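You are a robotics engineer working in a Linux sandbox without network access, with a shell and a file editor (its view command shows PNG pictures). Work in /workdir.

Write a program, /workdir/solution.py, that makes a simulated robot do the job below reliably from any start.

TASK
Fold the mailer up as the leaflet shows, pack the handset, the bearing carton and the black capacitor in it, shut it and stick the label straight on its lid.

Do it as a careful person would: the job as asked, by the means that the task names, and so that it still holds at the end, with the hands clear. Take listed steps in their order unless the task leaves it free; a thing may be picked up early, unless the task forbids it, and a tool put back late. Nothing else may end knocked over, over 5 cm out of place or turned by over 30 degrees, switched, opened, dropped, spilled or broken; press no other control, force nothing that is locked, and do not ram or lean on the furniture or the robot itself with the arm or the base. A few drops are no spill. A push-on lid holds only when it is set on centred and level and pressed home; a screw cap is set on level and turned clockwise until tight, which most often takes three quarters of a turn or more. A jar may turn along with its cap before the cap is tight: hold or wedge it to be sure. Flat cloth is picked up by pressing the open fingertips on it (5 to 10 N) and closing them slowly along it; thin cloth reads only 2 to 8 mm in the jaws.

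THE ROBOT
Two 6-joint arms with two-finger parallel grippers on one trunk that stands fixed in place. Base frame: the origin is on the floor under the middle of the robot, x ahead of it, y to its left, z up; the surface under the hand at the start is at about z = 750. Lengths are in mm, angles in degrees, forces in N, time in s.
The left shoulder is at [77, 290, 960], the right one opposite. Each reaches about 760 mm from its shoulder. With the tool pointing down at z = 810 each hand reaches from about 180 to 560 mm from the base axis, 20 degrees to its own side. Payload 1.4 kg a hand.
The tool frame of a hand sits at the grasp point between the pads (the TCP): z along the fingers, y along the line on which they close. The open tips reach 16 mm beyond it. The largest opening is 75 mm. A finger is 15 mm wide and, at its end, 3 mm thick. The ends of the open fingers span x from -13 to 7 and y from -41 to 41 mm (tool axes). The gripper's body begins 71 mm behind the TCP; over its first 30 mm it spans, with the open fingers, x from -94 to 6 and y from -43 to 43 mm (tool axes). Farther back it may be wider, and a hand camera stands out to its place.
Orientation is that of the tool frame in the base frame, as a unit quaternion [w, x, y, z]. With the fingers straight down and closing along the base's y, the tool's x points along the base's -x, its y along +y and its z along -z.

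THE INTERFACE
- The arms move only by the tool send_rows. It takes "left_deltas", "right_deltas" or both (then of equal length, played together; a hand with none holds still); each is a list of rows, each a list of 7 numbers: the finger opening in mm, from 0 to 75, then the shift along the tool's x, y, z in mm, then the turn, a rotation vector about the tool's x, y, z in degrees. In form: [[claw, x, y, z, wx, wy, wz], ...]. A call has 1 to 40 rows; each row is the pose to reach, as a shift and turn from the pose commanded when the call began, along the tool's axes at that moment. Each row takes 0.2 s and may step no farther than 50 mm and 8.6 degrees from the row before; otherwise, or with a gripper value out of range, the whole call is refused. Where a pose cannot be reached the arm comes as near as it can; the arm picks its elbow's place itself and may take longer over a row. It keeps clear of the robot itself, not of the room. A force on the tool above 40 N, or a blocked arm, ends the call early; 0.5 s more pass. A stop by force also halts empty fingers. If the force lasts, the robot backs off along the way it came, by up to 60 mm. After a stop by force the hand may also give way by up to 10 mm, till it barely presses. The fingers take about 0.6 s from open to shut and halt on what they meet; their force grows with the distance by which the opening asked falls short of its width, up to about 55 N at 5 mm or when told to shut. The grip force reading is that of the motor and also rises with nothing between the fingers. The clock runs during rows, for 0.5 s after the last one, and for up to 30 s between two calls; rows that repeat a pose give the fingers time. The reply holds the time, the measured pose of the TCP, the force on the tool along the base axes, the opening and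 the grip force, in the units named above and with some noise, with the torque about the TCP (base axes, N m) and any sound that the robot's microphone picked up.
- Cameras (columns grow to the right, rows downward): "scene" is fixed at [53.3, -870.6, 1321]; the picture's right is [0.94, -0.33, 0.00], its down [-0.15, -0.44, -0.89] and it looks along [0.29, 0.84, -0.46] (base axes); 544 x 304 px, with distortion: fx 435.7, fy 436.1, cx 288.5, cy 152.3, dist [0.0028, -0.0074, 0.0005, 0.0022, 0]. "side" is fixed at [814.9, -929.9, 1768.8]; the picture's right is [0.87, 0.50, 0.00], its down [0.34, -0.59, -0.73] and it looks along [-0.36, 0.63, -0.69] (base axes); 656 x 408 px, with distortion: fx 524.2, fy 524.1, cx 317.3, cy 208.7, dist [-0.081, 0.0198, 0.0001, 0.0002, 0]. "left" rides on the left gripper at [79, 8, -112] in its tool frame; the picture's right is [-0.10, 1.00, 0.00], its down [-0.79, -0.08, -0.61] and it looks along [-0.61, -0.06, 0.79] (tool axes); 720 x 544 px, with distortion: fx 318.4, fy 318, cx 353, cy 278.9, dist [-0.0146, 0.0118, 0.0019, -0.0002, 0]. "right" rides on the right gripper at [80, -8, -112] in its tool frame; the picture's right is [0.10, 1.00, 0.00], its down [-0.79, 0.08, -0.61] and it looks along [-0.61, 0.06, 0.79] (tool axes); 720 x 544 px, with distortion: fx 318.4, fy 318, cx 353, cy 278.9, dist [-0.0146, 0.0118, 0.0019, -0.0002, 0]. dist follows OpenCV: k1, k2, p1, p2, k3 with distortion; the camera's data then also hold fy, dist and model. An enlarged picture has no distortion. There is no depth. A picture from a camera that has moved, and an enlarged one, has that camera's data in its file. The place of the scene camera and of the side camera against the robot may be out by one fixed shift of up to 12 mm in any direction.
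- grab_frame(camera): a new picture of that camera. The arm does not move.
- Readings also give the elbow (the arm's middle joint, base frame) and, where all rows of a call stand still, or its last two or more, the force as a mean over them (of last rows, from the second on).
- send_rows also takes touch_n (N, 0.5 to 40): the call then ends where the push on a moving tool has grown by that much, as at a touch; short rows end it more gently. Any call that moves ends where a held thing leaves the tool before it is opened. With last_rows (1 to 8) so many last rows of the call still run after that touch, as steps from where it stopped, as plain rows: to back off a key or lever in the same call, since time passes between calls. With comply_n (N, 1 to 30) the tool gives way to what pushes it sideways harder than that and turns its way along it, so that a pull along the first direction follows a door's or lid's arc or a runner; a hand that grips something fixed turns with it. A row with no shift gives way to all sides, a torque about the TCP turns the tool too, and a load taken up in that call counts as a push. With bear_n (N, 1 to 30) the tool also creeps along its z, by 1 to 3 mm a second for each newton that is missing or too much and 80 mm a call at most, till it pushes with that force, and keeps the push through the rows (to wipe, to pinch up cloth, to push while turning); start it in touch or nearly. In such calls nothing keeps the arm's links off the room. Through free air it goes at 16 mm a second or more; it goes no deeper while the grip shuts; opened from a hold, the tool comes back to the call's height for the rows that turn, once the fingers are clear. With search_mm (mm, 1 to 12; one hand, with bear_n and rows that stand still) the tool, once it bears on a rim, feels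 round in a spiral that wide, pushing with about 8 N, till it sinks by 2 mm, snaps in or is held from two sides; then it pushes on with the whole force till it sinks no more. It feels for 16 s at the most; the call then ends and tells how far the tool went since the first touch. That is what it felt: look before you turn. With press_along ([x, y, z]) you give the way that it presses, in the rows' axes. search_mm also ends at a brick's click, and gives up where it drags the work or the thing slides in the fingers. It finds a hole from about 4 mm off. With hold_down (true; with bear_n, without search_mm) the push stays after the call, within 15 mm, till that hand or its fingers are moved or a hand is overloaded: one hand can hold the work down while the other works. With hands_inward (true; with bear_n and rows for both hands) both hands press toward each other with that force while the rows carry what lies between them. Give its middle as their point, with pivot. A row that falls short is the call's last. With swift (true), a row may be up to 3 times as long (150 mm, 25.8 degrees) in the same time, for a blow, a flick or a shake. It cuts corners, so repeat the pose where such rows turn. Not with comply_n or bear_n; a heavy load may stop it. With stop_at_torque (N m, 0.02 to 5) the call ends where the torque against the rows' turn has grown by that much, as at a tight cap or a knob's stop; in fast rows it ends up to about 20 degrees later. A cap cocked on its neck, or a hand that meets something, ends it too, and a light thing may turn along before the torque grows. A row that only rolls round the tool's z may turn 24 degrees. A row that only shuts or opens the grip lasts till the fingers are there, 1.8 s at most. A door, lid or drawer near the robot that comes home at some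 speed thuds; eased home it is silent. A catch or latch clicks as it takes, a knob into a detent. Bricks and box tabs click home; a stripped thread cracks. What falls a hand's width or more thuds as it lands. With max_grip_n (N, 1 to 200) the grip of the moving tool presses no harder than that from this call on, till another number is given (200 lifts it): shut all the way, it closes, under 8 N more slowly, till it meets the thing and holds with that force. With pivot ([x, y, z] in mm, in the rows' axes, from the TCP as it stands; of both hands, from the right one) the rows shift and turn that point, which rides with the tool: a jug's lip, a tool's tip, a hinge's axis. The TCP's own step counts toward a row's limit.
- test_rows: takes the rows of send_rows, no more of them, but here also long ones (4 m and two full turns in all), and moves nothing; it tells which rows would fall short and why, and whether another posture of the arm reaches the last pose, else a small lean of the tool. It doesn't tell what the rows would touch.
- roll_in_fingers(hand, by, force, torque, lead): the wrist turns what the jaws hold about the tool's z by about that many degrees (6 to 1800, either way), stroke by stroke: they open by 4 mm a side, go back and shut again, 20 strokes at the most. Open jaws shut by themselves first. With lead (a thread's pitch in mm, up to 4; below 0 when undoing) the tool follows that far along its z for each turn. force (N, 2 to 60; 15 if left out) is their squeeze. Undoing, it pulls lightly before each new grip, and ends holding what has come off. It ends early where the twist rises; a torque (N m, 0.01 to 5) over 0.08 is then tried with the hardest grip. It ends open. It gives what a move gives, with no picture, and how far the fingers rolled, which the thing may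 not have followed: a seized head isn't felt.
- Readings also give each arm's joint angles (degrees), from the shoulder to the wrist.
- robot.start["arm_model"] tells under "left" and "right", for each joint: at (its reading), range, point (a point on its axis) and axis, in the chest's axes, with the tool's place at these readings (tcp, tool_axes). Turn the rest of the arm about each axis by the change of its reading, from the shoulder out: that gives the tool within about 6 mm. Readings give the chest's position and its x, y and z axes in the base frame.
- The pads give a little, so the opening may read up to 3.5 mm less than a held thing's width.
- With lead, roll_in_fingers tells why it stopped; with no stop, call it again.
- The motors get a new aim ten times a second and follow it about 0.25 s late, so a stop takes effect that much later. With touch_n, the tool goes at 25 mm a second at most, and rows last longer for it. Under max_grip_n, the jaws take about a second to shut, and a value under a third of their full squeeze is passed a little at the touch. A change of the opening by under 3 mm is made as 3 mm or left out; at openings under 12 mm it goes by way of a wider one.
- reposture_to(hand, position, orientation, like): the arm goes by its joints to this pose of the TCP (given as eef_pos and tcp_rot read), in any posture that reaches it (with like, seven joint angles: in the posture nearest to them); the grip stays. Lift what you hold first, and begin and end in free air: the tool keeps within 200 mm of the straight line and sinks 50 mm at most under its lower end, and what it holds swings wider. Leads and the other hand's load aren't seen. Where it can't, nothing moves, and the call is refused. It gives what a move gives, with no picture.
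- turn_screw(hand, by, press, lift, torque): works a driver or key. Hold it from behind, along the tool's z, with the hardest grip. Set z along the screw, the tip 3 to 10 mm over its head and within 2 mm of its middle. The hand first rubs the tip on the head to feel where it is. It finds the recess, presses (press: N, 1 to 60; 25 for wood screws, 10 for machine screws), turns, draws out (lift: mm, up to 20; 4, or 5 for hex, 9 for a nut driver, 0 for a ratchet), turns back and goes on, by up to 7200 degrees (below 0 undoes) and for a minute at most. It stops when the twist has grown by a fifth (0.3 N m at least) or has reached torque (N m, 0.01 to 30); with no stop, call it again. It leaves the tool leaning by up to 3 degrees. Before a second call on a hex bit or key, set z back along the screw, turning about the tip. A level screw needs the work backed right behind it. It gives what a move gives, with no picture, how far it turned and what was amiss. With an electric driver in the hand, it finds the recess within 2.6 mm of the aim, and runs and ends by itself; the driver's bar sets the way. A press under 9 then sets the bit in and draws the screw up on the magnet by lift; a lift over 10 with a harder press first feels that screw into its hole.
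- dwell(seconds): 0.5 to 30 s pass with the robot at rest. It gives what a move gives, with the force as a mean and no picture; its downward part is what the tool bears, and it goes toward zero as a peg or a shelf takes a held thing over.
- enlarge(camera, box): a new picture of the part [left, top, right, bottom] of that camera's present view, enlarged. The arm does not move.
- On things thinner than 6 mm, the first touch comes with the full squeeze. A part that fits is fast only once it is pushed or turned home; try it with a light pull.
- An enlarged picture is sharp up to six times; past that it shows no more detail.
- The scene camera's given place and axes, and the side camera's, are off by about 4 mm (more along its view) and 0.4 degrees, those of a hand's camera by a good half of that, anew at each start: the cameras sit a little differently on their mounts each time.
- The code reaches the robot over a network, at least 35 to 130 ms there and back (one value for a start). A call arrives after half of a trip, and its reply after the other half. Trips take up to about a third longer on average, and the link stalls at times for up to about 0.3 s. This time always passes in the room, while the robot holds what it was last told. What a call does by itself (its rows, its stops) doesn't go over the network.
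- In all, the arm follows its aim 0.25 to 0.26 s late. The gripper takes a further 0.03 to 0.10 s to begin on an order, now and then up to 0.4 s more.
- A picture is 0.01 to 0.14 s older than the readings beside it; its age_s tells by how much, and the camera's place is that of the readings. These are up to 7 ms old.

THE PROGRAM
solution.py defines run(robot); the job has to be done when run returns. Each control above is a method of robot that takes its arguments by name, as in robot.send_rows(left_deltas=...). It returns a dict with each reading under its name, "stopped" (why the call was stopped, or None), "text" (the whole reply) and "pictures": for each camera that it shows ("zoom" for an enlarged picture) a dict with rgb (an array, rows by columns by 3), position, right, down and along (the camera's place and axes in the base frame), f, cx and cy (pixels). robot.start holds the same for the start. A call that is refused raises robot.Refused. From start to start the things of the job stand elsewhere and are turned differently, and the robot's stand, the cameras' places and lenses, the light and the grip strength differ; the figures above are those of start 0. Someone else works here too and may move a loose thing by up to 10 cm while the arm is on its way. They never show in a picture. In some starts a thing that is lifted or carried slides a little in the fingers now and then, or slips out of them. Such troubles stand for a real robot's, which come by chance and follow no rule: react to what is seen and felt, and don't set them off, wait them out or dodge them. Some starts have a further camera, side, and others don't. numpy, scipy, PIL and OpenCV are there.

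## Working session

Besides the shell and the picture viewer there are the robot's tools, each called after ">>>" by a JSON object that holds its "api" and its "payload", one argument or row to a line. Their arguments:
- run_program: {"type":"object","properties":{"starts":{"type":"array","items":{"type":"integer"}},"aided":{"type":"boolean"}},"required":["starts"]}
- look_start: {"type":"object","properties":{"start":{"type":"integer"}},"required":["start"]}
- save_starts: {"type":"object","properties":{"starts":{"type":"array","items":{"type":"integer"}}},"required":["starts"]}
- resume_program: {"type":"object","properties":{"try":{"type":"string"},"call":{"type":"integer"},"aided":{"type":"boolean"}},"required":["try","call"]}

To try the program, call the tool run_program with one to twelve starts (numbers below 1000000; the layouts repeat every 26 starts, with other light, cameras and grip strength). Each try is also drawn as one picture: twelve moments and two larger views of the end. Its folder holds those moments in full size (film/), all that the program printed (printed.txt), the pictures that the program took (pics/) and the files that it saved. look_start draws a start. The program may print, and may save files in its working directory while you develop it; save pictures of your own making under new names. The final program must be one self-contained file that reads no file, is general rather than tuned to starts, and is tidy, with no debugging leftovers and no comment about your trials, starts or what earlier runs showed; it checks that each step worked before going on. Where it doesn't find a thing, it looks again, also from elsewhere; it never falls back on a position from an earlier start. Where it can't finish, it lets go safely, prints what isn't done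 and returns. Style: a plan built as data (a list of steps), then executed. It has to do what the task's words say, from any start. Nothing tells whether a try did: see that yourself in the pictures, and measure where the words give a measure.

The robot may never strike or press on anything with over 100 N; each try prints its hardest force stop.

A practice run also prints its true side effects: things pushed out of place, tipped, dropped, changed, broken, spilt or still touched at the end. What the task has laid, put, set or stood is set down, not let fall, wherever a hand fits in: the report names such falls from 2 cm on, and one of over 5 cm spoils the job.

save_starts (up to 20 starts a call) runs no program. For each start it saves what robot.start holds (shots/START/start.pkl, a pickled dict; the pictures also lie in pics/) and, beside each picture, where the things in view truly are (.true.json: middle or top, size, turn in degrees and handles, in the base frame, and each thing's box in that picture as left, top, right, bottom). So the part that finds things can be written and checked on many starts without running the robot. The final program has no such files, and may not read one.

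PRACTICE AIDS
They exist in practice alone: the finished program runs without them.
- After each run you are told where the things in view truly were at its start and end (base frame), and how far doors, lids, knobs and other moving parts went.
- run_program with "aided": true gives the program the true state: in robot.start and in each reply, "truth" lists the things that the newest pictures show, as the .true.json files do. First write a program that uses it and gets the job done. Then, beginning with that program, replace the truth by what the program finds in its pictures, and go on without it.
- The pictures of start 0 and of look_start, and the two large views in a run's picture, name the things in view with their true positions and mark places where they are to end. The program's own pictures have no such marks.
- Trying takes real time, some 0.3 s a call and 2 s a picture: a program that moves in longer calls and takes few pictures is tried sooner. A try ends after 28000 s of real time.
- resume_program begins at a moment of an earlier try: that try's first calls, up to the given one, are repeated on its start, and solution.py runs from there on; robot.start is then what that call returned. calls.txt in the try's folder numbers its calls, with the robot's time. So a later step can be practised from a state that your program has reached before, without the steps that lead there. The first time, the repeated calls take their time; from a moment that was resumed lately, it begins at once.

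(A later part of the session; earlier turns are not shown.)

```bash
cd /workdir; cat sol/80_fold.py
```

```text
# ---------------------------------------------------------------------------- lifting the blank off the board

OVERHANG = 35
SEESAW_TILT = 17
FIRST_BEND = 64
PIN_LEAVES = 125
WING_SPOT = (186, 120)


def overhang(cell, floor):
    """How far the front wall's right corner stands out over the board's edge."""
    return cell.edge - apply(floor, (-118, -83, 0))[0]


def ready_to_tip(cell, floor):
    return abs(overhang(cell, floor) - OVERHANG) < 8 and -24 < yaw_of(floor) < 3


@lru_cache(maxsize=None)
def blank_rim():
    """Points on the flat blank's outline that a fingertip can stand beside, and the outward directions."""
    points, outward = (np.vstack(part) for part in zip(*map(panel_edges, PANELS)))
    covered = lambda spots: np.any([inside(panel[3], spots) for panel in PANELS.values()], axis=0)
    along = np.cross(UP, outward)
    rim = ~covered(points + 4 * outward)
    free = rim.copy()
    for sideways in (-14, 0, 14):
        free &= covered(points - 3 * outward + sideways * along)
        for out in (5, 18, 30):
            free &= ~covered(points + out * outward + sideways * along)
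    return points[rim], points[free], outward[free]


def slide_room(cell, floor, pivot, angle):
    """How near the blank comes to anything else while it turns about a pivot."""
    things = [apply(T, block_cloud((-l / 2, l / 2), (-w / 2, w / 2), (0, 0), 15))
              for name, T in cell.items.items() for l, w, _ in [ITEMS[name][0]]]
    things = np.vstack(things + [apply(cell.label, block_cloud(*FEEDER[:2], (0, 0), 15))])[:, :2]
    rooms = []
    for part in np.linspace(0, angle, int(abs(angle) / 6) + 2)[1:]:
        moved = about(pivot, rz(part)) @ floor
        rim = apply(moved, blank_rim()[0][::2])[:, :2]
        rooms += [np.linalg.norm(rim[:, None] - things, axis=2).min(), cell.edge + BOARD_DEPTH + 25 - rim[:, 0].max(),
                  rim[:, 0].min() - cell.edge + 90]
    return min(rooms)


def turns_that_ready(cell, floor):
    """Turns about a point of the blank that leave it ready to be tipped: (cost, pivot, angle)."""
    spots = [(0, 198), (0, 160), (0, 110), (0, 50), (0, -50), (0, -110), (0, -160), (0, -198), (-90, 105), (-90, 0),
             (87, 105), (87, 0), (87, -105), (185, 105), (185, 0), (185, -105)]
    turns = []
    for pivot in apply(floor, np.c_[spots, np.full(len(spots), CARD / 2)]):
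        angles = np.arange(-20, 0, 0.25) - yaw_of(floor)
        misses = np.array([abs(overhang(cell, about(pivot, rz(a)) @ floor) - OVERHANG) for a in angles])
        if misses.min() < 2 and pivot[0] > cell.edge + 25:
            angle = angles[misses.argmin()]
            room = slide_room(cell, floor, pivot, angle)
            end = about(pivot, rz(angle)) @ floor
            cost = max(0, 25 - room) ** 2 / 10 + 0.5 * abs(yaw_of(end) + 10) + 0.05 * abs(end[1, 3]) + 0.1 * abs(angle)
            turns.append((cost, pivot, angle))
    return sorted(turns, key=lambda turn_: turn_[0])


def turns_toward_ready(cell):
    """The turns to try next, best first; where one will not do, the first of two."""
    floor = cell.mailer.floor
    turns = turns_that_ready(cell, floor)
    if turns and turns[0][0] < 25:
        return turns
    for spot, yaw in product(product((-30, 30, 87, 150), (-60, 0, 60)), (-35, -20, 0, 12)):
        pivot, angle = apply(floor, (*spot, CARD / 2)), yaw - yaw_of(floor)
        second = turns_that_ready(cell, about(pivot, rz(angle)) @ floor) if abs(angle) > 4 else []
        if second:
            cost = max(0, 25 - slide_room(cell, floor, pivot, angle)) ** 2 / 10 + 0.1 * abs(angle)
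            turns.append((8 + cost + second[0][0], pivot, angle))
    return sorted(turns, key=lambda turn_: turn_[0])


def plan_turn(cell, pivot, angle):
    """Which hand pushes the blank's edge to turn it, its poses, and the ways that it pushes."""
    _, points, outward = blank_rim()
    points, outward = apply(cell.mailer.floor, points), outward @ cell.mailer.floor[:3, :3].T
    ways = np.sign(angle) * np.cross(UP, points - pivot)
    levers = np.linalg.norm(ways, axis=1)
    square = -(ways * outward).sum(1) / levers
    motions = [about(pivot, rz(a)) for a in np.linspace(0, angle, int(abs(angle) / 12) + 2)]
    for i in np.argsort(-square ** 4 * np.minimum(levers, 300))[:40:3]:
        spots = [apply(motion, (*points[i, :2], BOARD_Z)) for motion in motions]
        pushes = [-motion[:3, :3] @ outward[i] for motion in motions]
        if square[i] < 0.8 or min(spot[0] for spot in spots) < cell.edge + 20:
            continue
        hand = 'left' if np.mean(spots, axis=0)[1] > pivot[1] else 'right'

        def place(rotation, k):
            j = max(0, k - 2)
            T = standing(spots[j], rotation)
            T = pose(-pushes[j] * (((apply(T, FINGER_ENDS) - spots[j]) @ pushes[j]).max() + 9 * (k < 2))) @ T
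            return raised(T, 25 * (k == 0)) if abs(rotation[:, 2] @ pushes[j]) < 0.4 else None

        rotations = leaning(cell, (0, 15, 30))
        scenes = [cell.obstacles(hand, without=('other hand',))] * (len(spots) + 2)
        try:
            poses = cell.choose(hand, rotations, place, scenes, change=swivel_costs(rotations),
                                penalties=np.array([10 * (1 + R[2, 2]) for R in rotations]))
        except Trouble:
            continue
        return hand, poses[1:], pushes, pin_pose(cell, OTHER[hand], [pivot], without=('other hand',))
    raise Trouble('no edge of the blank can be pushed')


def look_at_flat_blank(cell, hand, doubt=(15, 15, 0.3, 0.2, 0.2, 5)):
    cell.travel(hand, cell.vantage(hand, cell.mailer.point('floor', 0, 40 * SIGN[hand]), 300))
    cell.look([hand], floor_doubt=doubt)


def slide_to_edge(cell):
    """Turn the blank about a fingertip until its right front corner stands out over the board's edge."""
    for _ in range(6):
        if ready_to_tip(cell, cell.mailer.floor):
            return
        for _, pivot, angle in turns_toward_ready(cell)[:12]:
            try:
                hand, poses, pushes, pin = plan_turn(cell, pivot, angle)
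                break
            except Trouble:
                continue
        else:
            break
        come_down(cell, OTHER[hand], pin, 7)
        come_down(cell, hand, poses[0], 4)
        force = 3.0
        cell.glide(hand, poses[1:], force * np.array(pushes) - 4 * UP, 50)
        for _ in range(2):
            force = float(np.clip(force + 0.8 * cell.push_force(hand, pushes[-1]), 1, 10))
            cell.glide(hand, poses[-1:], force * pushes[-1] - 4 * UP, 50)
        lift_off(cell, hand)
        lift_off(cell, OTHER[hand])
        cell.mailer = cell.mailer.moved(about(pivot, rz(angle)))
        park(cell, OTHER[hand])
        look_at_flat_blank(cell, hand)
    raise Trouble('the blank cannot be slid to the edge of the board')


def tipped(cell, tilt):
    return cell.mailer.moved(about((cell.edge, 0, BOARD_Z), ry(-tilt)))


def tip_blank(cell):
    """Press the overhanging corner down, so that the lid rises off the board."""
    spot = (-108, -72, CARD / 2)
    flat, high = cell.mailer, tipped(cell, SEESAW_TILT)
    T = pin_pose(cell, 'right', [flat.point('front', *spot)], [high], leans=(0, 12, 24, 34), without=('other hand',))
    cell.travel('left', cell.vantage('left', high.point('lid', 130, 60), 280, heading=-70, lean=40, mailer=tipped(cell, 30)))
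    come_down(cell, 'right', T, 1)
    lowered = pose(high.point('front', *spot) - flat.point('front', *spot)) @ T
    push_through(cell, 'right', [lowered], [-4 * UP], speed=20)
    cell.mailer = high
    cell.look(['left'], floor_doubt=(8, 8, 10, 2, 7, 3))


def laid_flat(cell):
    """The tipped blank with its floor back on the board."""
    normal = cell.mailer.floor[:3, 2]
    back = about((cell.edge, cell.mailer.floor[1, 3], BOARD_Z), turn(np.degrees(np.cross(normal, UP))))
    floor = back @ cell.mailer.floor
    return Mailer(lying(*floor[:2, 3], yaw_of(floor)), cell.mailer.angles)


def hinged(flat, angle):
    """The blank swung up about its front crease."""
    return Mailer(flat.floor @ about(PANELS['front'][1], ry(-angle)), flat.angles | {'front': angle})


def take_wing(cell):
    """Take the raised blank by its left wing."""
    flat = laid_flat(cell)
    states = [cell.mailer, hinged(flat, 30), hinged(flat, FIRST_BEND)]
    grip = pinch_poses(cell, 'left', 'left wing', WING_SPOT, states, range(-100, -39, 5), [27], [-1], 75, ('other hand',))[1]
    pinch(cell, 'left', grip, 75)
    cell.mailer = cell.mailer.folded({'left wing': 27})
    lift_off(cell, 'right')


def bend_front_wall(cell):
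    """Hold the front wall down and swing the rest up, so that the wall will stand off the board."""
    flat, follow = laid_flat(cell), holding(cell, 'left', 'left wing')
    states = [hinged(flat, angle) for angle in spaced(16, FIRST_BEND, 12)]
    poses = [follow(state) for state in states]
    cell.glide('left', poses[:1])
    cell.mailer = states[0]
    spots = [flat.point('front', -68, y, CARD / 2) for y in (45, 25)]
    come_down(cell, 'right', pin_pose(cell, 'right', spots, states, beside=swept_by(cell, 'left', poses)), PIN_FORCE + 2)
    cell.glide('left', poses[1:], [2.5 * state.floor[:3, 2] for state in states[1:]], wait=3)
    cell.glide('left', poses[:0:-1], ZERO, 90)
    lift_off(cell, 'right')
    cell.mailer = states[1]


def carry(cell, hand, panel, wish, suits=lambda place: True, lift=35):
    """Carry the mailer by a held panel to the free place that is nearest to a wish (x, y, yaw) and suits."""
    arm, start, follow = cell.arms[hand], cell.mailer, holding(cell, hand, panel)
    here = (*start.floor[:2, 3], start.yaw())
    moved = lambda place: start.moved(lying(*place) @ inv(lying(*here)))
    things = cKDTree(cell.obstacles(hand, without=('other hand', *PANELS)))
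    cloud = apply(inv(lying(*here)), thinned(np.vstack([start.cloud(), Mailer(lying(*here), start.angles).cloud()]), 10))
    room = lambda floor: things.query(apply(floor, cloud), distance_upper_bound=30)[0].min()
    places = [here] + [place for place in product(wish[0] + np.arange(-45, 46, 15), here[1] + np.arange(-120, 121, 15),
                                                  wish[2] + np.arange(-12, 13, 6)) if place[0] > cell.edge + 75]
    costs = [abs(np.subtract(place, wish)) @ (1, 0.4, 1) + 3 * max(0, 30 - room(lying(*place))) + 20 * (place != here)
             for place in places]
    for _, place in sorted(zip(costs, places))[:60]:
        floors = [raised(blend(lying(*here), lying(*place), t), lift) for t in np.linspace(0, 1, 6)] + [lying(*place)]
        poses = [follow(start.moved(floor @ inv(lying(*here)))) for floor in floors] if place != here else []
        if all(joint_margin(arm.readings_for(T)) > 4 and room(floor) > 12 for T, floor in zip(poses, floors)) and suits(place):
            if poses:
                cell.glide(hand, poses, ZERO, 80)
            cell.mailer = moved(place)
            return
    raise Trouble('there is no good place for the mailer')


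def back_swing(cell, mailer, start, end, opening=0):
    """The states in which the back wall is folded over, and the poses of the hand that holds the wing."""
    states = stages(mailer.folded({'back': start}), 'back', PIN_LEAVES, 16)
    states += stages(states[-1], 'back', end, 10)[1:]
    return states, pinch_poses(cell, 'left', 'left wing', WING_SPOT, states, range(-135, -104, 10), range(-30, 41, 10),
                               [-1], opening, ('other hand',))


def carry_blank(cell):
    """Carry the blank to where both hands have room to work on it."""
    def suits(place):
        try:
            return back_swing(cell, Mailer(lying(*place), cell.mailer.angles), FIRST_BEND, overfold(92))
        except Trouble:
            return False

    watch(cell, 'right')
    carry(cell, 'left', 'left wing', (425, 0, 0), suits)
    watch(cell, 'right')
    cell.look(['right'], {'front': 5, 'back': 3, 'lid': 3}, (8, 8, 8, 3, 3, 3))


def floor_points(cell, *spots):
    return [cell.mailer.point('floor', x, y, CARD / 2) for x, y in spots]


def pin_under_lid(cell):
    states = stages(cell.mailer.folded({'back': 70}), 'back', PIN_LEAVES, 10)
    points = floor_points(cell, (5, -50), (0, -68), (-10, -60), (-20, -60))
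    return pin_pose(cell, 'right', points, states, (35, 43, 51), (-0.5, -1, 1))


def bend_back_wall(cell):
    """Press the floor down and swing the wing up as far as this grip allows."""
    high, follow = cell.mailer, holding(cell, 'left', 'left wing')
    front = high.point('floor', -56, 0)
    flat = Mailer(lying(*front[:2], high.yaw()) @ pose((56, 0, 0)), high.angles)
    lowering = [Mailer(blend(high.floor, flat.floor, t), flat.angles | {'back': 32 * t}) for t in (0.33, 0.67, 1)]
    cell.mailer = lowering[-1]
    T = pin_under_lid(cell)
    cell.mailer = high
    presses = [pose(apply(state.floor @ inv(flat.floor), apply(T, TIP)) - apply(T, TIP)) @ T for state in (high, *lowering)]
    cell.travel('right', raised(presses[0], 25), 0)
    cell.glide('right', presses[:1])
    cell.drive({'right': cell.path_through('right', presses[1:], -8 * UP),
                'left': cell.path_through('left', [follow(state) for state in lowering])}, 40)
    cell.glide('right', [T], -PIN_FORCE * UP)
    states = stages(lowering[-1], 'back', FIRST_BEND, 12)[1:]
    cell.glide('left', [follow(state) for state in states], [3.4 * state.poses['lid'][:3, 2] for state in states])
    cell.mailer = states[-1]
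    snap(cell, 'swung', ('side',)); tipinfo(cell, 'left'); tipinfo(cell, 'right')


def raise_back_wall(cell):
    """Shift the grip and fold the lid far over the floor; the finger that holds the floor leaves on the way."""
    states, poses = back_swing(cell, cell.mailer, FIRST_BEND, overfold(90))
    cell.grip('left', 14)
    cell.glide('left', poses[:1], 3 * states[0].poses['lid'][:3, 2])
    cell.grip('left', 0, PINCH_FORCE + 10, 1.2)
    snap(cell, 'regrasped', ('side',)); tipinfo(cell, 'left'); tipinfo(cell, 'right')
    pinned = sum(state.angles['back'] <= PIN_LEAVES for state in states)
    forces = [3.8 * state.poses['lid'][:3, 2] - 2 * UP for state in states]
    cell.glide('left', poses[1:pinned], forces[1:pinned])
    cell.mailer = states[pinned - 1]
    snap(cell, 'pin leaves', ('side',)); tipinfo(cell, 'left'); tipinfo(cell, 'right')
    T = cell.arms['right'].target()
    cell.glide('right', [T, backed(raised(T, 8), 110)], ZERO, 90)
    cell.mailer = states[-1]
    watch(cell, 'right')
    snap(cell, 'unpinned')
    cell.glide('left', poses[pinned:], -5 * UP, wait=1)
    snap(cell, 'over', ('scene', 'side', 'right')); tipinfo(cell, 'left')
    cell.wait(4)
    rest = sum(state.angles['back'] < 86 for state in states)
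    cell.glide('left', poses[rest:][::-1], ZERO)
    cell.mailer = states[rest].folded({'left wing': 0})
    let_go(cell, 'left')
    cell.mailer = cell.mailer.folded({'back': 88})
    watch(cell, 'left')
    cell.look(HANDS, {'back': 10, 'lid': 6, 'left wing': 12})


def raise_front_wall(cell):
    states = stages(cell.mailer, 'front', overfold(87))
    T = pin_pose(cell, 'left', floor_points(cell, (26, 35)), states, (14, 20, 26, 34), (0, 1, 1))
    come_down(cell, 'left', T, PIN_FORCE + 2)
    sweep(cell, 'right', 'front', (-98, -50), overfold(87), 87)
    lift_off(cell, 'left')
    watch(cell, 'right')
    watch(cell, 'left')
    cell.look(HANDS, {'front': 10, 'back': 3, 'left front ear': 10, 'right front ear': 10})


def hold_box(cell, hand):
    """Pinch the front wall on the hand's own side and press the box onto the board."""
    s = SIGN[hand]
    states = [cell.mailer, tilted(cell.mailer, OTHER[hand], CURL[0][0])]
    grip = pinch_poses(cell, hand, 'front', (-102, 32 * s), states, -s * np.arange(25, 51, 5), [89], opening=30)[1]
    pinch(cell, hand, grip)
    cell.glide(hand, [grip], -PIN_FORCE * UP)
    cell.mailer = cell.mailer.folded({'front': 89})
    cell.look([hand], {'front': 3})


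def release_box(cell, hand):
    cell.glide(hand, [cell.arms[hand].target()], ZERO)
    let_go(cell, hand)
    watch(cell, hand)
    cell.look(HANDS, {'front': 3, 'back': 3, 'lid': 3})


def shift_box(cell):
    """Draw the box away from the label's feeder, so that the right hand gets under its flap."""
    cell.glide('left', [cell.arms['left'].target()], ZERO)
    carry(cell, 'left', 'front', (425, max(0, cell.label[1, 3] + 390), 0), lift=4)
    cell.glide('left', [cell.arms['left'].target()], -PIN_FORCE * UP)
    watch(cell, 'right')
    cell.look(HANDS, {'front': 3, 'back': 3, 'lid': 3})


def fold_ear(cell, side, wall):
    ear = f'{side} {wall} ear'
    spot = (69 if wall == 'back' else -73, 120 * SIDES[side])
    least = 83 if cell.mailer.angles[f'{OTHER[side]} inner'] > 45 else 77
    sweep(cell, side, ear, spot, overfold(88), 88, yielding={'back': least} if wall == 'back' else {})
    watch(cell, side)
    cell.look(HANDS, {ear: 12, 'back': 3, 'front': 2})


def square_back_wall(cell, side):
    """A folded wall gives easily backward; push it upright again by the lid's wing."""
    wing = f'{side} wing'
    states = stages(cell.mailer, 'back', 95, 10)
    forces = [1.2 * state.poses[wing][:3, 2] for state in states]
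    poses = sweep_poses(cell, side, wing, (180, 100 * SIDES[side]), states, forces, (45, 57, 70))
    cell.travel(side, poses[0], 0)
    cell.glide(side, poses[1:3])
    cell.glide(side, poses[3:], forces[1:], 40, wait=0.6)
    cell.mailer = states[-1]
    snap(cell, 'squared'); tipinfo(cell, side)
    cell.glide(side, poses[-2::-1], ZERO)
    cell.mailer = cell.mailer.folded({'back': 86})
    watch(cell, side)
    cell.look(HANDS, {'back': 6, 'lid': 5, wing: 8})


CURL = ((11, 0, 0), (7, 9, 7), (3, 18, 13), (0, 28, 20), (0, 45, 28), (0, 62, 34), (0, 78, 38), (0, 90, 42))
ROLL = ((42, 52, 14), (70, 54, 14), (92, 54, 14), (112, 48, 12), (135, 38, 7), (157, 22, 0))


def tilted(mailer, side, angle):
    """The box with one side raised."""
    s = SIDES[side]
    return Mailer(mailer.floor @ about((0, -87 * s, 0), rx(s * angle)), mailer.angles)


def curled(mailer, side, outer, inner):
    return mailer.folded({f'{side} outer': outer, f'{side} top': inner / 2, f'{side} inner': inner / 2})


def roll_poses(cell, side):
    """How the jaws straddle a raised wall while one finger rolls its inner wall over; the last pose squeezes it."""
    s, box = SIDES[side], cell.mailer
    states = [curled(box, side, 90, inner) for inner, _, _ in ROLL] + [curled(box, side, 90, 180)]
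    handled = tuple(f'{side} {part}' for part in ('outer', 'top', 'inner', 'front ear', 'back ear'))

    def place(lean, k):
        R = box.floor[:3, :3] @ rx(-s * ROLL[k][2] if k < len(ROLL) else 0) @ aim(0, lean, 0)
        if k == len(ROLL):
            return standing(box.point('floor', 0, 83.5 * s, 22), R)
        touch = standing(states[k].point(f'{side} inner', 0, 191 * s, -CARD / 2), R, -states[k].poses[f'{side} inner'][:3, 2])
        return touch @ pose((0, s * ROLL[k][1] / 2, 0))

    return states, cell.choose(side, range(8, 37, 4), place, [cell.obstacles(side, state, handled) for state in states],
                               [opening for _, opening, _ in ROLL] + [10], forces=ZERO)


def seat_tabs(cell, hand, T):
    """Squeeze the rolled wall shut and slide the fingers down it till both tabs click into the floor."""
    wanted = cell.clicks + 2
    for squeeze in (7, 10, 7, 12):
        cell.arms[hand].opening = 0
        insist(cell, hand, T, ZERO, 20, wait=1.2, max_grip_n=15)
        snap(cell, 'squeezed', (OTHER[hand],)); tipinfo(cell, hand)
        insist(cell, hand, raised(T, -14), -1.8 * squeeze * UP, 15, wait=0.6, max_grip_n=squeeze)
        snap(cell, 'slid', (OTHER[hand],)); tipinfo(cell, hand)
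        cell.glide(hand, [cell.arms[hand].tool()], ZERO)
        if cell.clicks >= wanted:
            return
        cell.grip(hand, 16)
        cell.glide(hand, [raised(T, 4)])
    raise Trouble('the tabs do not click into the floor')


def roll_side(cell, side):
    """Tilt the box to get a finger under the flap, curl the flap in over the ears and squeeze it home."""
    holder, s, box, panel = OTHER[side], SIDES[side], cell.mailer, f'{side} inner'
    follow, inward = holding(cell, holder, 'front', True), -s * box.floor[:3, 1]
    resistance = lambda states: np.array([state.poses[panel][:3, 2] * (1 + state.angles[panel] / 14) for state in states])
    rolled, rolls = roll_poses(cell, side)
    states = [tilted(curled(box, side, outer, inner), side, tilt) for tilt, outer, inner in CURL]
    lowered, forces = sum(tilt > 0 for tilt, _, _ in CURL), resistance(states)
    cell.glide(holder, [follow(box), follow(states[0])], ZERO)
    cell.settle(holder)
    cell.mailer = states[0].folded({f'{holder} outer': max(CURL[0][0] / 2, box.angles[f'{holder} outer'])})
    cell.look(HANDS, {'front': 3}, (3, 3, 4, 4, 4, 2))
    poses = sweep_poses(cell, side, panel, (0, 191 * s), states, forces, ending=rolls[0][:3, :3])
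    cell.travel(side, poses[0], 0)
    cell.glide(side, poses[1:3])
    cell.drive({side: cell.path_through(side, poses[3:lowered + 3], forces[1:lowered + 1]),
                holder: cell.path_through(holder, [follow(state) for state in states[1:lowered + 1]])}, 40)
    cell.glide(holder, [follow(box)], -PIN_FORCE * UP)
    cell.glide(side, poses[lowered + 3:], forces[lowered + 1:])
    drift = pose((cell.arms[holder].tip() - apply(follow(box), TIP)) * (1, 1, 0))
    cell.mailer = states[-1].moved(drift)
    cell.look([holder], {f'{side} top': 8, panel: 8}, (3, 3, 0.3, 0.2, 0.2, 2))
    drift = cell.mailer.floor @ inv(box.floor)
    snap(cell, 'upright', ()); tipinfo(cell, side)
    forces = resistance(rolled) + 2.5 * inward
    cell.arms[side].opening = 13
    for k, (inner, opening, _) in enumerate(ROLL):
        insist(cell, side, drift @ rolls[k], forces[k] if inner < 120 else -3 * UP, 40, opening=opening)
    cell.glide(holder, [cell.arms[holder].tool()], -2 * UP)
    cell.mailer = rolled[-1].moved(drift)
    seat_tabs(cell, side, drift @ rolls[-1])
    let_go(cell, side, 30, 75)
    watch(cell, side)
    cell.look(HANDS, {f'{side} outer': 3, f'{side} inner': 8, 'back': 2, 'lid': 3})
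```

```bash
cd /workdir; cat sol/82_pack.py sol/84_shut.py sol/86_label.py
```

```text
# ---------------------------------------------------------------------------- packing

PLACES = {'handset': pose((5, 1, 1)), 'black capacitor': pose((-5, 43, 3), rx(9)), 'bearing carton': pose((-4, -45, 1), rz(90))}
ITEM_GRIP = 11
OVER_WALL = 85


def plan_transfer(cell, name, places):
    """The left hand's poses above and at an item, and above and at one of the places."""
    (length, width, _), _ = ITEMS[name]
    turns = [pose(rotation=rz(angle)) for angle in range(0, 360, 90 if length == width else 180)]
    grips = list(product(range(-30, 41, 6), (0, -length / 6, length / 6)))
    options = [(cell.items[name] @ turn_ @ grip, place @ pose(rotation=rz(flip)) @ grip)
               for lean, shift in grips for grip in [standing((shift, 0, 4), aim(0, lean, 0))]
               for turn_, place, flip in product(turns, places, (0, 180))]
    penalties = np.repeat([abs(lean) / 20 + abs(shift) / 8 for lean, shift in grips], len(options) // len(grips))
    place = lambda option, k: raised(option[k // 2], OVER_WALL * (1 - k % 2))
    return cell.choose('left', options, place, [cell.obstacles('left', without=(name,))] * 4,
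                       [width + 30, width + 30, width, width + 4], penalties=penalties)


def around(point, radius):
    return lambda x, y: np.hypot(x - point[0], y - point[1]) < radius


def find_again(cell, name):
    """Look for an item from where the hand is, and else from above its surroundings."""
    last = cell.items[name][:2, 3]
    if not spot_item(cell, name, [cell.view('left')], around(last, 40)):
        spots = last + [(0, 0), (60, 80), (0, -100), (-60, 100), (100, 0)]
        if not any(spot_item(cell, name, views, on_board(cell)) for views in views_from_above(cell, 'left', spots)):
            raise Trouble(f'the {name} is not to be seen')
    return np.linalg.norm(cell.items[name][:2, 3] - last)


def pack(cell, name):
    """Set an item down in its place in the box."""
    arm, size, place = cell.arms['left'], ITEMS[name][0], cell.mailer.floor @ PLACES[name]
    poses = plan_transfer(cell, name, [place])
    for _ in range(4):
        cell.travel('left', poses[0], size[1] + 26)
        moved = find_again(cell, name)
        poses = plan_transfer(cell, name, [place])
        if moved < 12 and gap(arm.target(), poses[0])[1] < 20:
            break
    cell.travel('left', raised(poses[1], 30))
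    cell.glide('left', [raised(poses[1], 3)])
    cell.settle('left')
    cell.glide('left', [poses[1]])
    if abs(cell.grip('left', 0, ITEM_GRIP, 1.6) - size[1] + 1) > 4:
        raise Trouble(f'the {name} is not in the fingers')
    snap(cell, 'gripped', ('left',)); tipinfo(cell, 'left')
    arm.carries(solid_of(size, cell.items.pop(name)))
    cell.glide('left', [poses[0]], ZERO, 100)
    cell.travel('left', poses[2], speed=140)
    cell.settle('left', 2, 1)
    cell.glide('left', [raised(poses[3], 24)])
    cell.settle('left')
    cell.glide('left', [raised(poses[3], -3)], speed=30, wait=0.2)
    snap(cell, 'set down', ('left',)); tipinfo(cell, 'left')
    arm.load, cell.items[name] = (), place
    cell.grip('left', size[1] + 6)
    cell.glide('left', [poses[2]], ZERO, 90)
    cell.travel('left', cell.vantage('left', place[:3, 3], 260, heading=cell.mailer.yaw(), lean=10))
    ok = spot_item(cell, name, [cell.view('left')], around(place[:3, 3], 40), place[2, 3])
    print('   seen', ok, apply(inv(cell.mailer.floor), cell.items[name][:3, 3]))
# ---------------------------------------------------------------------------- shutting the lid

LID_PARTS = {'back': 2, 'lid': 4, 'tuck': 4, 'left wing': 4, 'right wing': 4}
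FLAPS = {'tuck': ((273, -38), 60, 48), 'left wing': ((180, 118), 92, 85), 'right wing': ((180, -118), 92, 85)}
FLAP_LEANS = (30, 45, 57, 70, 82)


def look_at_box(cell):
    for hand in HANDS:
        watch(cell, hand)
    cell.look(HANDS, {'front': 2} | LID_PARTS, (12, 12, 0.3, 0.2, 0.2, 6))


def hold_lid(cell, hand, panel):
    """Steady the upright lid, through its flat wing or by its folded tuck, and press the box onto the board."""
    s = SIGN[hand]
    if panel == 'tuck':
        bends = cell.mailer.angles['tuck'] - np.array([0, 8, 16])
        grip = pinch_poses(cell, hand, 'tuck', (253, 15 * s), [cell.mailer], 180 + s * np.arange(0, 51, 10), list(bends), opening=30)[1]
    else:
        bends = [95 - cell.mailer.angles['back']]
        grip = pinch_poses(cell, hand, 'lid', (180, 74 * s), [cell.mailer], -s * np.arange(90, 131, 10), bends, opening=40,
                           through=(panel,))[1]
        cell.mailer = cell.mailer.folded({'lid': bends[0]})
    pinch(cell, hand, grip, 36)
    cell.grip(hand, 0, 45)
    cell.glide(hand, [grip], -9 * UP)
    cell.look(HANDS, LID_PARTS, (3, 3, 1, 1, 1, 2))


def fold_flap(cell, hand, flap):
    """Fold a flap of the lid over till it stays where it will go into the box."""
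    spot, wanted, least = FLAPS[flap]
    for more in (0, 6, 12):
        sweep(cell, hand, flap, spot, overfold(wanted) + more, wanted, leans=FLAP_LEANS)
        watch(cell, hand, 110)
        cell.look(HANDS, LID_PARTS | {flap: 15}, (3, 3, 1, 1, 1, 2))
        if cell.mailer.angles[flap] > least:
            return
    raise Trouble(f'the {flap} does not stay folded')


def release_lid(cell, hand):
    cell.glide(hand, [cell.arms[hand].target()], ZERO)
    let_go(cell, hand, 30, 85)
    watch(cell, hand, 110)
    cell.look(HANDS, LID_PARTS)


LID_MOMENT = 150                        # N mm
LID_SPOT, TUCK_SPOT = 180, 272          # near its hinge, the push on the lid also presses the box onto the board
AJAR, DIPPED, SHUT = 54, 68, 91         # the lid before and after the tuck's edge passes the front wall, and home
TUCKED = 114


def tuck_poses(cell, hand, box):
    """How to push the tuck in under the lid that stands ajar; the last state is that after the lid has dipped."""
    states = stages(box, 'tuck', TUCKED, 15)
    states.append(states[-1].folded({'lid': DIPPED}))
    spots = [(TUCK_SPOT - 14 * (state is states[-1]), 10 * SIGN[hand]) for state in states]
    forces = push_forces(states, 'tuck', spots[0])
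    return sweep_poses(cell, hand, 'tuck', spots, states, forces, (30, 45, 57)), forces, states


def plan_shutting(cell):
    """Which hand presses the lid down and how; the other one first keeps the box from sliding along, then tucks."""
    box = cell.mailer
    ajar = box.folded({'lid': max(AJAR, box.angles['lid'] + 2)})
    states = stages(box, 'lid', ajar.angles['lid'], 15) + [ajar.folded({'lid': lid, 'tuck': 100}) for lid in (DIPPED, SHUT)]
    places = [np.interp(state.angles['lid'], (0, AJAR), (210, LID_SPOT)) for state in states]
    forces = [state.poses['lid'][:3, 2] * LID_MOMENT / (x - 118) for state, x in zip(states, places)]
    for hand in nearer_first(box.floor[:3, 3]):
        other, s = OTHER[hand], SIGN[hand]
        with suppress(Trouble):
            tucking = swept_by(cell, other, tuck_poses(cell, other, ajar)[0])
            poses = sweep_poses(cell, hand, 'lid', [(x, 10 * s) for x in places], states, forces, beside=tucking)[:-2]
            stop = sweep_poses(cell, other, 'front', (-102, -18 * s), [ajar], [ZERO], (45, 57, 70), beside=swept_by(cell, hand, poses))
            return hand, poses, forces[:-2], stop, ajar
    raise Trouble('the hands have no room to shut the lid')


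def look_at_lid(cell):
    cell.look(HANDS, {'lid': 6, 'tuck': 8, 'front': 2, 'back': 1}, (6, 6, 0.5, 1, 1, 3))


def turn_on(cell, hand, panel, angle, force):
    """Turn a panel further with the fingertips that rest on it."""
    box, arm = cell.mailer, cell.arms[hand]
    spot = apply(inv(box.poses[panel]), arm.tip())
    states = stages(box, panel, angle, 12)[1:]
    poses = [pose(state.point(panel, *spot) - arm.tip()) @ arm.tool() for state in states]
    push_through(cell, hand, poses, [force * state.poses[panel][:3, 2] for state in states], 40, 4)
    cell.mailer = states[-1]


def bring_to(cell, hand, panel, angle, force, within=3):
    """Turn a panel of the lid on till it is seen at an angle."""
    for _ in range(3):
        if abs(cell.mailer.angles[panel] - angle) < within:
            return
        turn_on(cell, hand, panel, angle, force)
        look_at_lid(cell)
    if abs(cell.mailer.angles[panel] - angle) > 1.6 * within:
        raise Trouble(f'the {panel} does not follow the {hand} hand')


def lower_lid(cell):
    """Press the lid down till it stands ajar; gives the hand that holds it there."""
    hand, poses, forces, stop, ajar = plan_shutting(cell)
    other = OTHER[hand]
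    cell.travel(other, stop[0], 0)
    cell.glide(other, stop[1:])
    cell.settle(other)
    cell.travel(hand, poses[0], 0)
    cell.glide(hand, poses[1:3])
    cell.glide(other, stop[-1:], 1.5 * ajar.floor[:3, 0])
    push_through(cell, hand, poses[3:], forces[1:], 40, 4)
    cell.mailer = ajar
    cell.glide(other, stop[1::-1], ZERO)
    watch(cell, other, 70)
    look_at_lid(cell)
    bring_to(cell, hand, 'lid', AJAR, 2)
    return hand


def shut_lid(cell):
    """Lower the lid with one hand, steer its tuck in behind the front wall with the other, and push it home."""
    if cell.mailer.angles['lid'] > DIPPED - 4:
        return
    hand = lower_lid(cell)
    other = OTHER[hand]
    poses, forces, states = tuck_poses(cell, other, cell.mailer)
    cell.travel(other, poses[0], 0)
    cell.glide(other, poses[1:3])
    push_through(cell, other, poses[3:-1], forces[1:-1], 40, 4)
    cell.mailer = states[-2]
    look_at_lid(cell)
    bring_to(cell, other, 'tuck', TUCKED, 2.5)
    bring_to(cell, hand, 'lid', DIPPED, 4)
    cell.glide(other, [backed(pose(-8 * cell.mailer.floor[:3, 0]) @ cell.arms[other].target(), 40)], ZERO)
    watch(cell, other, 70)
    push_home(cell, hand)


def push_home(cell, hand):
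    turn_on(cell, hand, 'lid', SHUT, 3)
    cell.mailer = cell.mailer.folded({'tuck': 89})
    cell.glide(hand, [cell.arms[hand].target()], -6 * UP, wait=4)
    lift_off(cell, hand, 50)
    watch(cell, hand)
    cell.look(HANDS, {'lid': 8}, (8, 8, 0.5, 0.5, 0.5, 4))


def press_lid(cell):
    """Push the lid home again if it has risen."""
    box = cell.mailer
    if DIPPED - 4 < box.angles['lid'] < SHUT - 3:
        hand = nearer_first(box.floor[:3, 3])[0]
        come_down(cell, hand, pin_pose(cell, hand, [box.point('lid', 205, 0, -CARD / 2)], without=('lid',)), 1, most=25)
        push_home(cell, hand)
# ---------------------------------------------------------------------------- the label

LABEL_ON_LID = (173.5, -19)
LABEL_BEND = np.array([-LABEL / 6, 0, 0])      # the label bends up here, about where it leaves its feeder
LABEL_TAIL = LABEL / 2 - LABEL_BEND[0]
LABEL_PRESS = 7
PEEL = ((15, 8), (20, 16), (20, 24), (15, 34), (5, 48), (0, 85))      # curl and lift


def label_place(cell):
    """Where the label is to lie, turned as on its feeder."""
    return pose(cell.mailer.point('lid', *LABEL_ON_LID, -CARD / 2), rz(cell.mailer.yaw()))


def corner_grip(pitch, flip, heading, x=-33, y=-35):
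    """The tool on the label's near right corner, which is bent up by a pitch, in the label's frame."""
    return about(LABEL_BEND, ry(pitch)) @ at((x, y, 0), rz(heading) @ [[0, 0, 1], [flip, 0, 0], [0, flip, 0]])


def peeling(label, curl, lift):
    """The frame of the pinched corner, curled up toward the label's middle and lifted."""
    return label @ pose((lift / 4, lift / 8, lift)) @ about((0, -LABEL / 6, 0), rx(-curl))


def laying(place, slope):
    """The label's frame while its far edge is on its place and the rest still slopes."""
    return place @ pose((LABEL_TAIL * (1 - np.cos(np.radians(slope))), 0, LABEL_TAIL * np.sin(np.radians(slope))))


def label_outline(place, slope, pitch, sag):
    """The corners of a label that is being laid; its left side sags."""
    points = []
    for y, less in ((-LABEL / 2, 0), (LABEL / 2, sag)):
        bend = laying(place, slope - less)
        points += [apply(place, (LABEL / 2, y, 0)), apply(bend, LABEL_BEND + (0, y, 0)),
                   apply(bend @ about(LABEL_BEND, ry(pitch)), (-LABEL / 2, y, 0))]
    return np.array(points)


def plan_labelling(cell):
    """The grip that serves both to peel the label and to lay it."""
    grips = list(product((34, 40, 48, 56), (1, -1), range(0, 76, 15)))
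    place = label_place(cell)
    frames = [pose(shift) @ cell.label for shift in ((-30, 0, -12), (0, 0, -10), ZERO)]
    frames += [peeling(cell.label, *stage) for stage in ((30, 8), *PEEL[1::2])] + [raised(laying(place, 55), 14), place]
    scenes = [cell.obstacles('right', without=('other hand', 'label'))] * len(frames)
    poses = cell.choose('right', grips, lambda grip, k: frames[k] @ corner_grip(*grip), scenes, [30] * 3 + [0] * (len(frames) - 4) + [10],
                        penalties=np.array([abs(pitch - 40) / 4 + abs(heading - 30) / 10 for pitch, _, heading in grips]))
    return min(grips, key=lambda grip: gap(place @ corner_grip(*grip), poses[-1])[1])


def peel_label(cell):
    """Pinch the label's overhanging corner and peel it off the feeder; where it holds, the corner is curled more."""
    find_label(cell)
    cell.label_grip = plan_labelling(cell)
    place, grip = label_place(cell), corner_grip(*cell.label_grip)
    over = [pose((0, 30, height)) @ place @ grip for height in (0, 60, 120)]
    cell.travel('left', cell.vantage('left', place[:3, 3] + 25 * UP, 290, cell.mailer.yaw() - 100, 32, beside=swept_by(cell, 'right', over)))
    cell.travel('right', pose((-30, 0, -12)) @ cell.label @ grip, 30)
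    cell.settle('right', 2, 1)
    cell.glide('right', [raised(cell.label @ grip, -10), cell.label @ grip], speed=40)
    cell.grip('right', 0, PINCH_FORCE, 1.0)
    for curl, lift in PEEL:
        for more in (0, 15, -25, 15):
            insist(cell, 'right', peeling(cell.label, curl + more, lift) @ grip, ZERO, 30 + lift / 3)
            lab(cell, '%d_%d' % (curl + more, lift), (), off=(25, 20, -10))
            if cell.miss('right')[2] < 11:
                break
        else:
            raise Trouble('the label does not come off')
    cell.look(['left'], {'lid': 2}, (4, 4, 0.3, 0.2, 0.2, 2))


def label_offset(cell, hand, slope, pitch):
    """How far from its place the label's far edge lies on the lid, as a shift and turn in the label's frame."""
    place, views = label_place(cell), [cell.view(hand)]
    offset = lambda p: pose((p[0], p[1], 0), rz(p[2]))
    match = lambda p: match_solid(views, 'white', label_outline(place @ offset(p), slope, pitch, p[3] * (slope > 0)))
    guess = max(product(range(-15, 16, 5), range(-15, 16, 5), range(-18, 19, 6), (0,)), key=match)
    found, value = climb(lambda p: match(p) - 0.0004 * p[3] ** 2, guess, (3, 3, 3, 3), 5)
    print('   label', found, value)
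    if value < 0.4:
        raise Trouble('the label is not on the lid')
    return offset(found)


def lay_label(cell):
    """Set the label's far edge on the lid, slide it to its place by sight and let the rest down."""
    grip, pitch = corner_grip(*cell.label_grip), cell.label_grip[0]
    place = label_place(cell) @ pose((-4, 0, 0))
    insist(cell, 'right', raised(laying(place, 55), 20) @ grip, ZERO, 90)
    cell.settle('right')
    for slope in (55, 40, 28):
        insist(cell, 'right', laying(place, slope) @ grip, None, 40)
    for _ in range(4):
        insist(cell, 'right', laying(place, 18) @ grip, None, 30)
        cell.settle('right')
        offset = label_offset(cell, 'left', 18, pitch)
        place = place @ inv(offset)
        report(cell)
        if np.less(gap(offset, np.eye(4)), (1.5, 1)).all():
            break
    insist(cell, 'right', laying(place, 0) @ grip, None, 25, wait=0.4)


def press_spots(cell, spots, last_force=0):
    """Press the label on at these spots with the left fingertips; with a last force they stay on the last one."""
    points = apply(label_place(cell), np.c_[spots, np.zeros(len(spots))])
    rotations = leaning(cell, (0, 15, 30, 42))
    poses = cell.choose('left', rotations, lambda R, k: standing(points[k], R), [cell.obstacles('left')] * len(points),
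                        penalties=np.array([10 * (1 + R[2, 2]) for R in rotations]), forces=-LABEL_PRESS * UP)
    cell.travel('left', raised(poses[0], 30), 0)
    for T in poses:
        cell.glide('left', [raised(T, 16), raised(T, 3)], ZERO, 70)
        cell.glide('left', [T, T], [ZERO, -(last_force if last_force and T is poses[-1] else LABEL_PRESS) * UP], 40, wait=0.2)
        tipinfo(cell, 'left')
        if T is not poses[-1] or not last_force:
            lift_off(cell, 'left', 16)


def stick_label(cell):
    """Press the label's far part on and hold it down while the fingers come off its glue."""
    press_spots(cell, [(33, 0), (33, 33), (33, -33), (0, 33), (0, 0), (2, -24)], PIN_FORCE)
    snap(cell, 'pinned', ('side',))
    cell.grip('right', 10)
    lab(cell, 'open', ('side',), off=(10, 10, -10))
    for k in range(8):
        insist(cell, 'right', backed(cell.arms['right'].target(), 6), ZERO, 30)
        lab(cell, 'b%d' % k, ('side',) * (k % 2), off=(10 + 4 * k, 10, -10 - 4 * k))
    snap(cell, 'released', ('side',))
    lift_off(cell, 'left', 16)


def smooth_label(cell):
    """Press the label's near part on."""
    watch(cell, 'right')
    press_spots(cell, [(-33, 0), (-33, -33), (-33, 33)])
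    watch(cell, 'left')
    snap(cell, 'pressed', ('left', 'right', 'side'))
```

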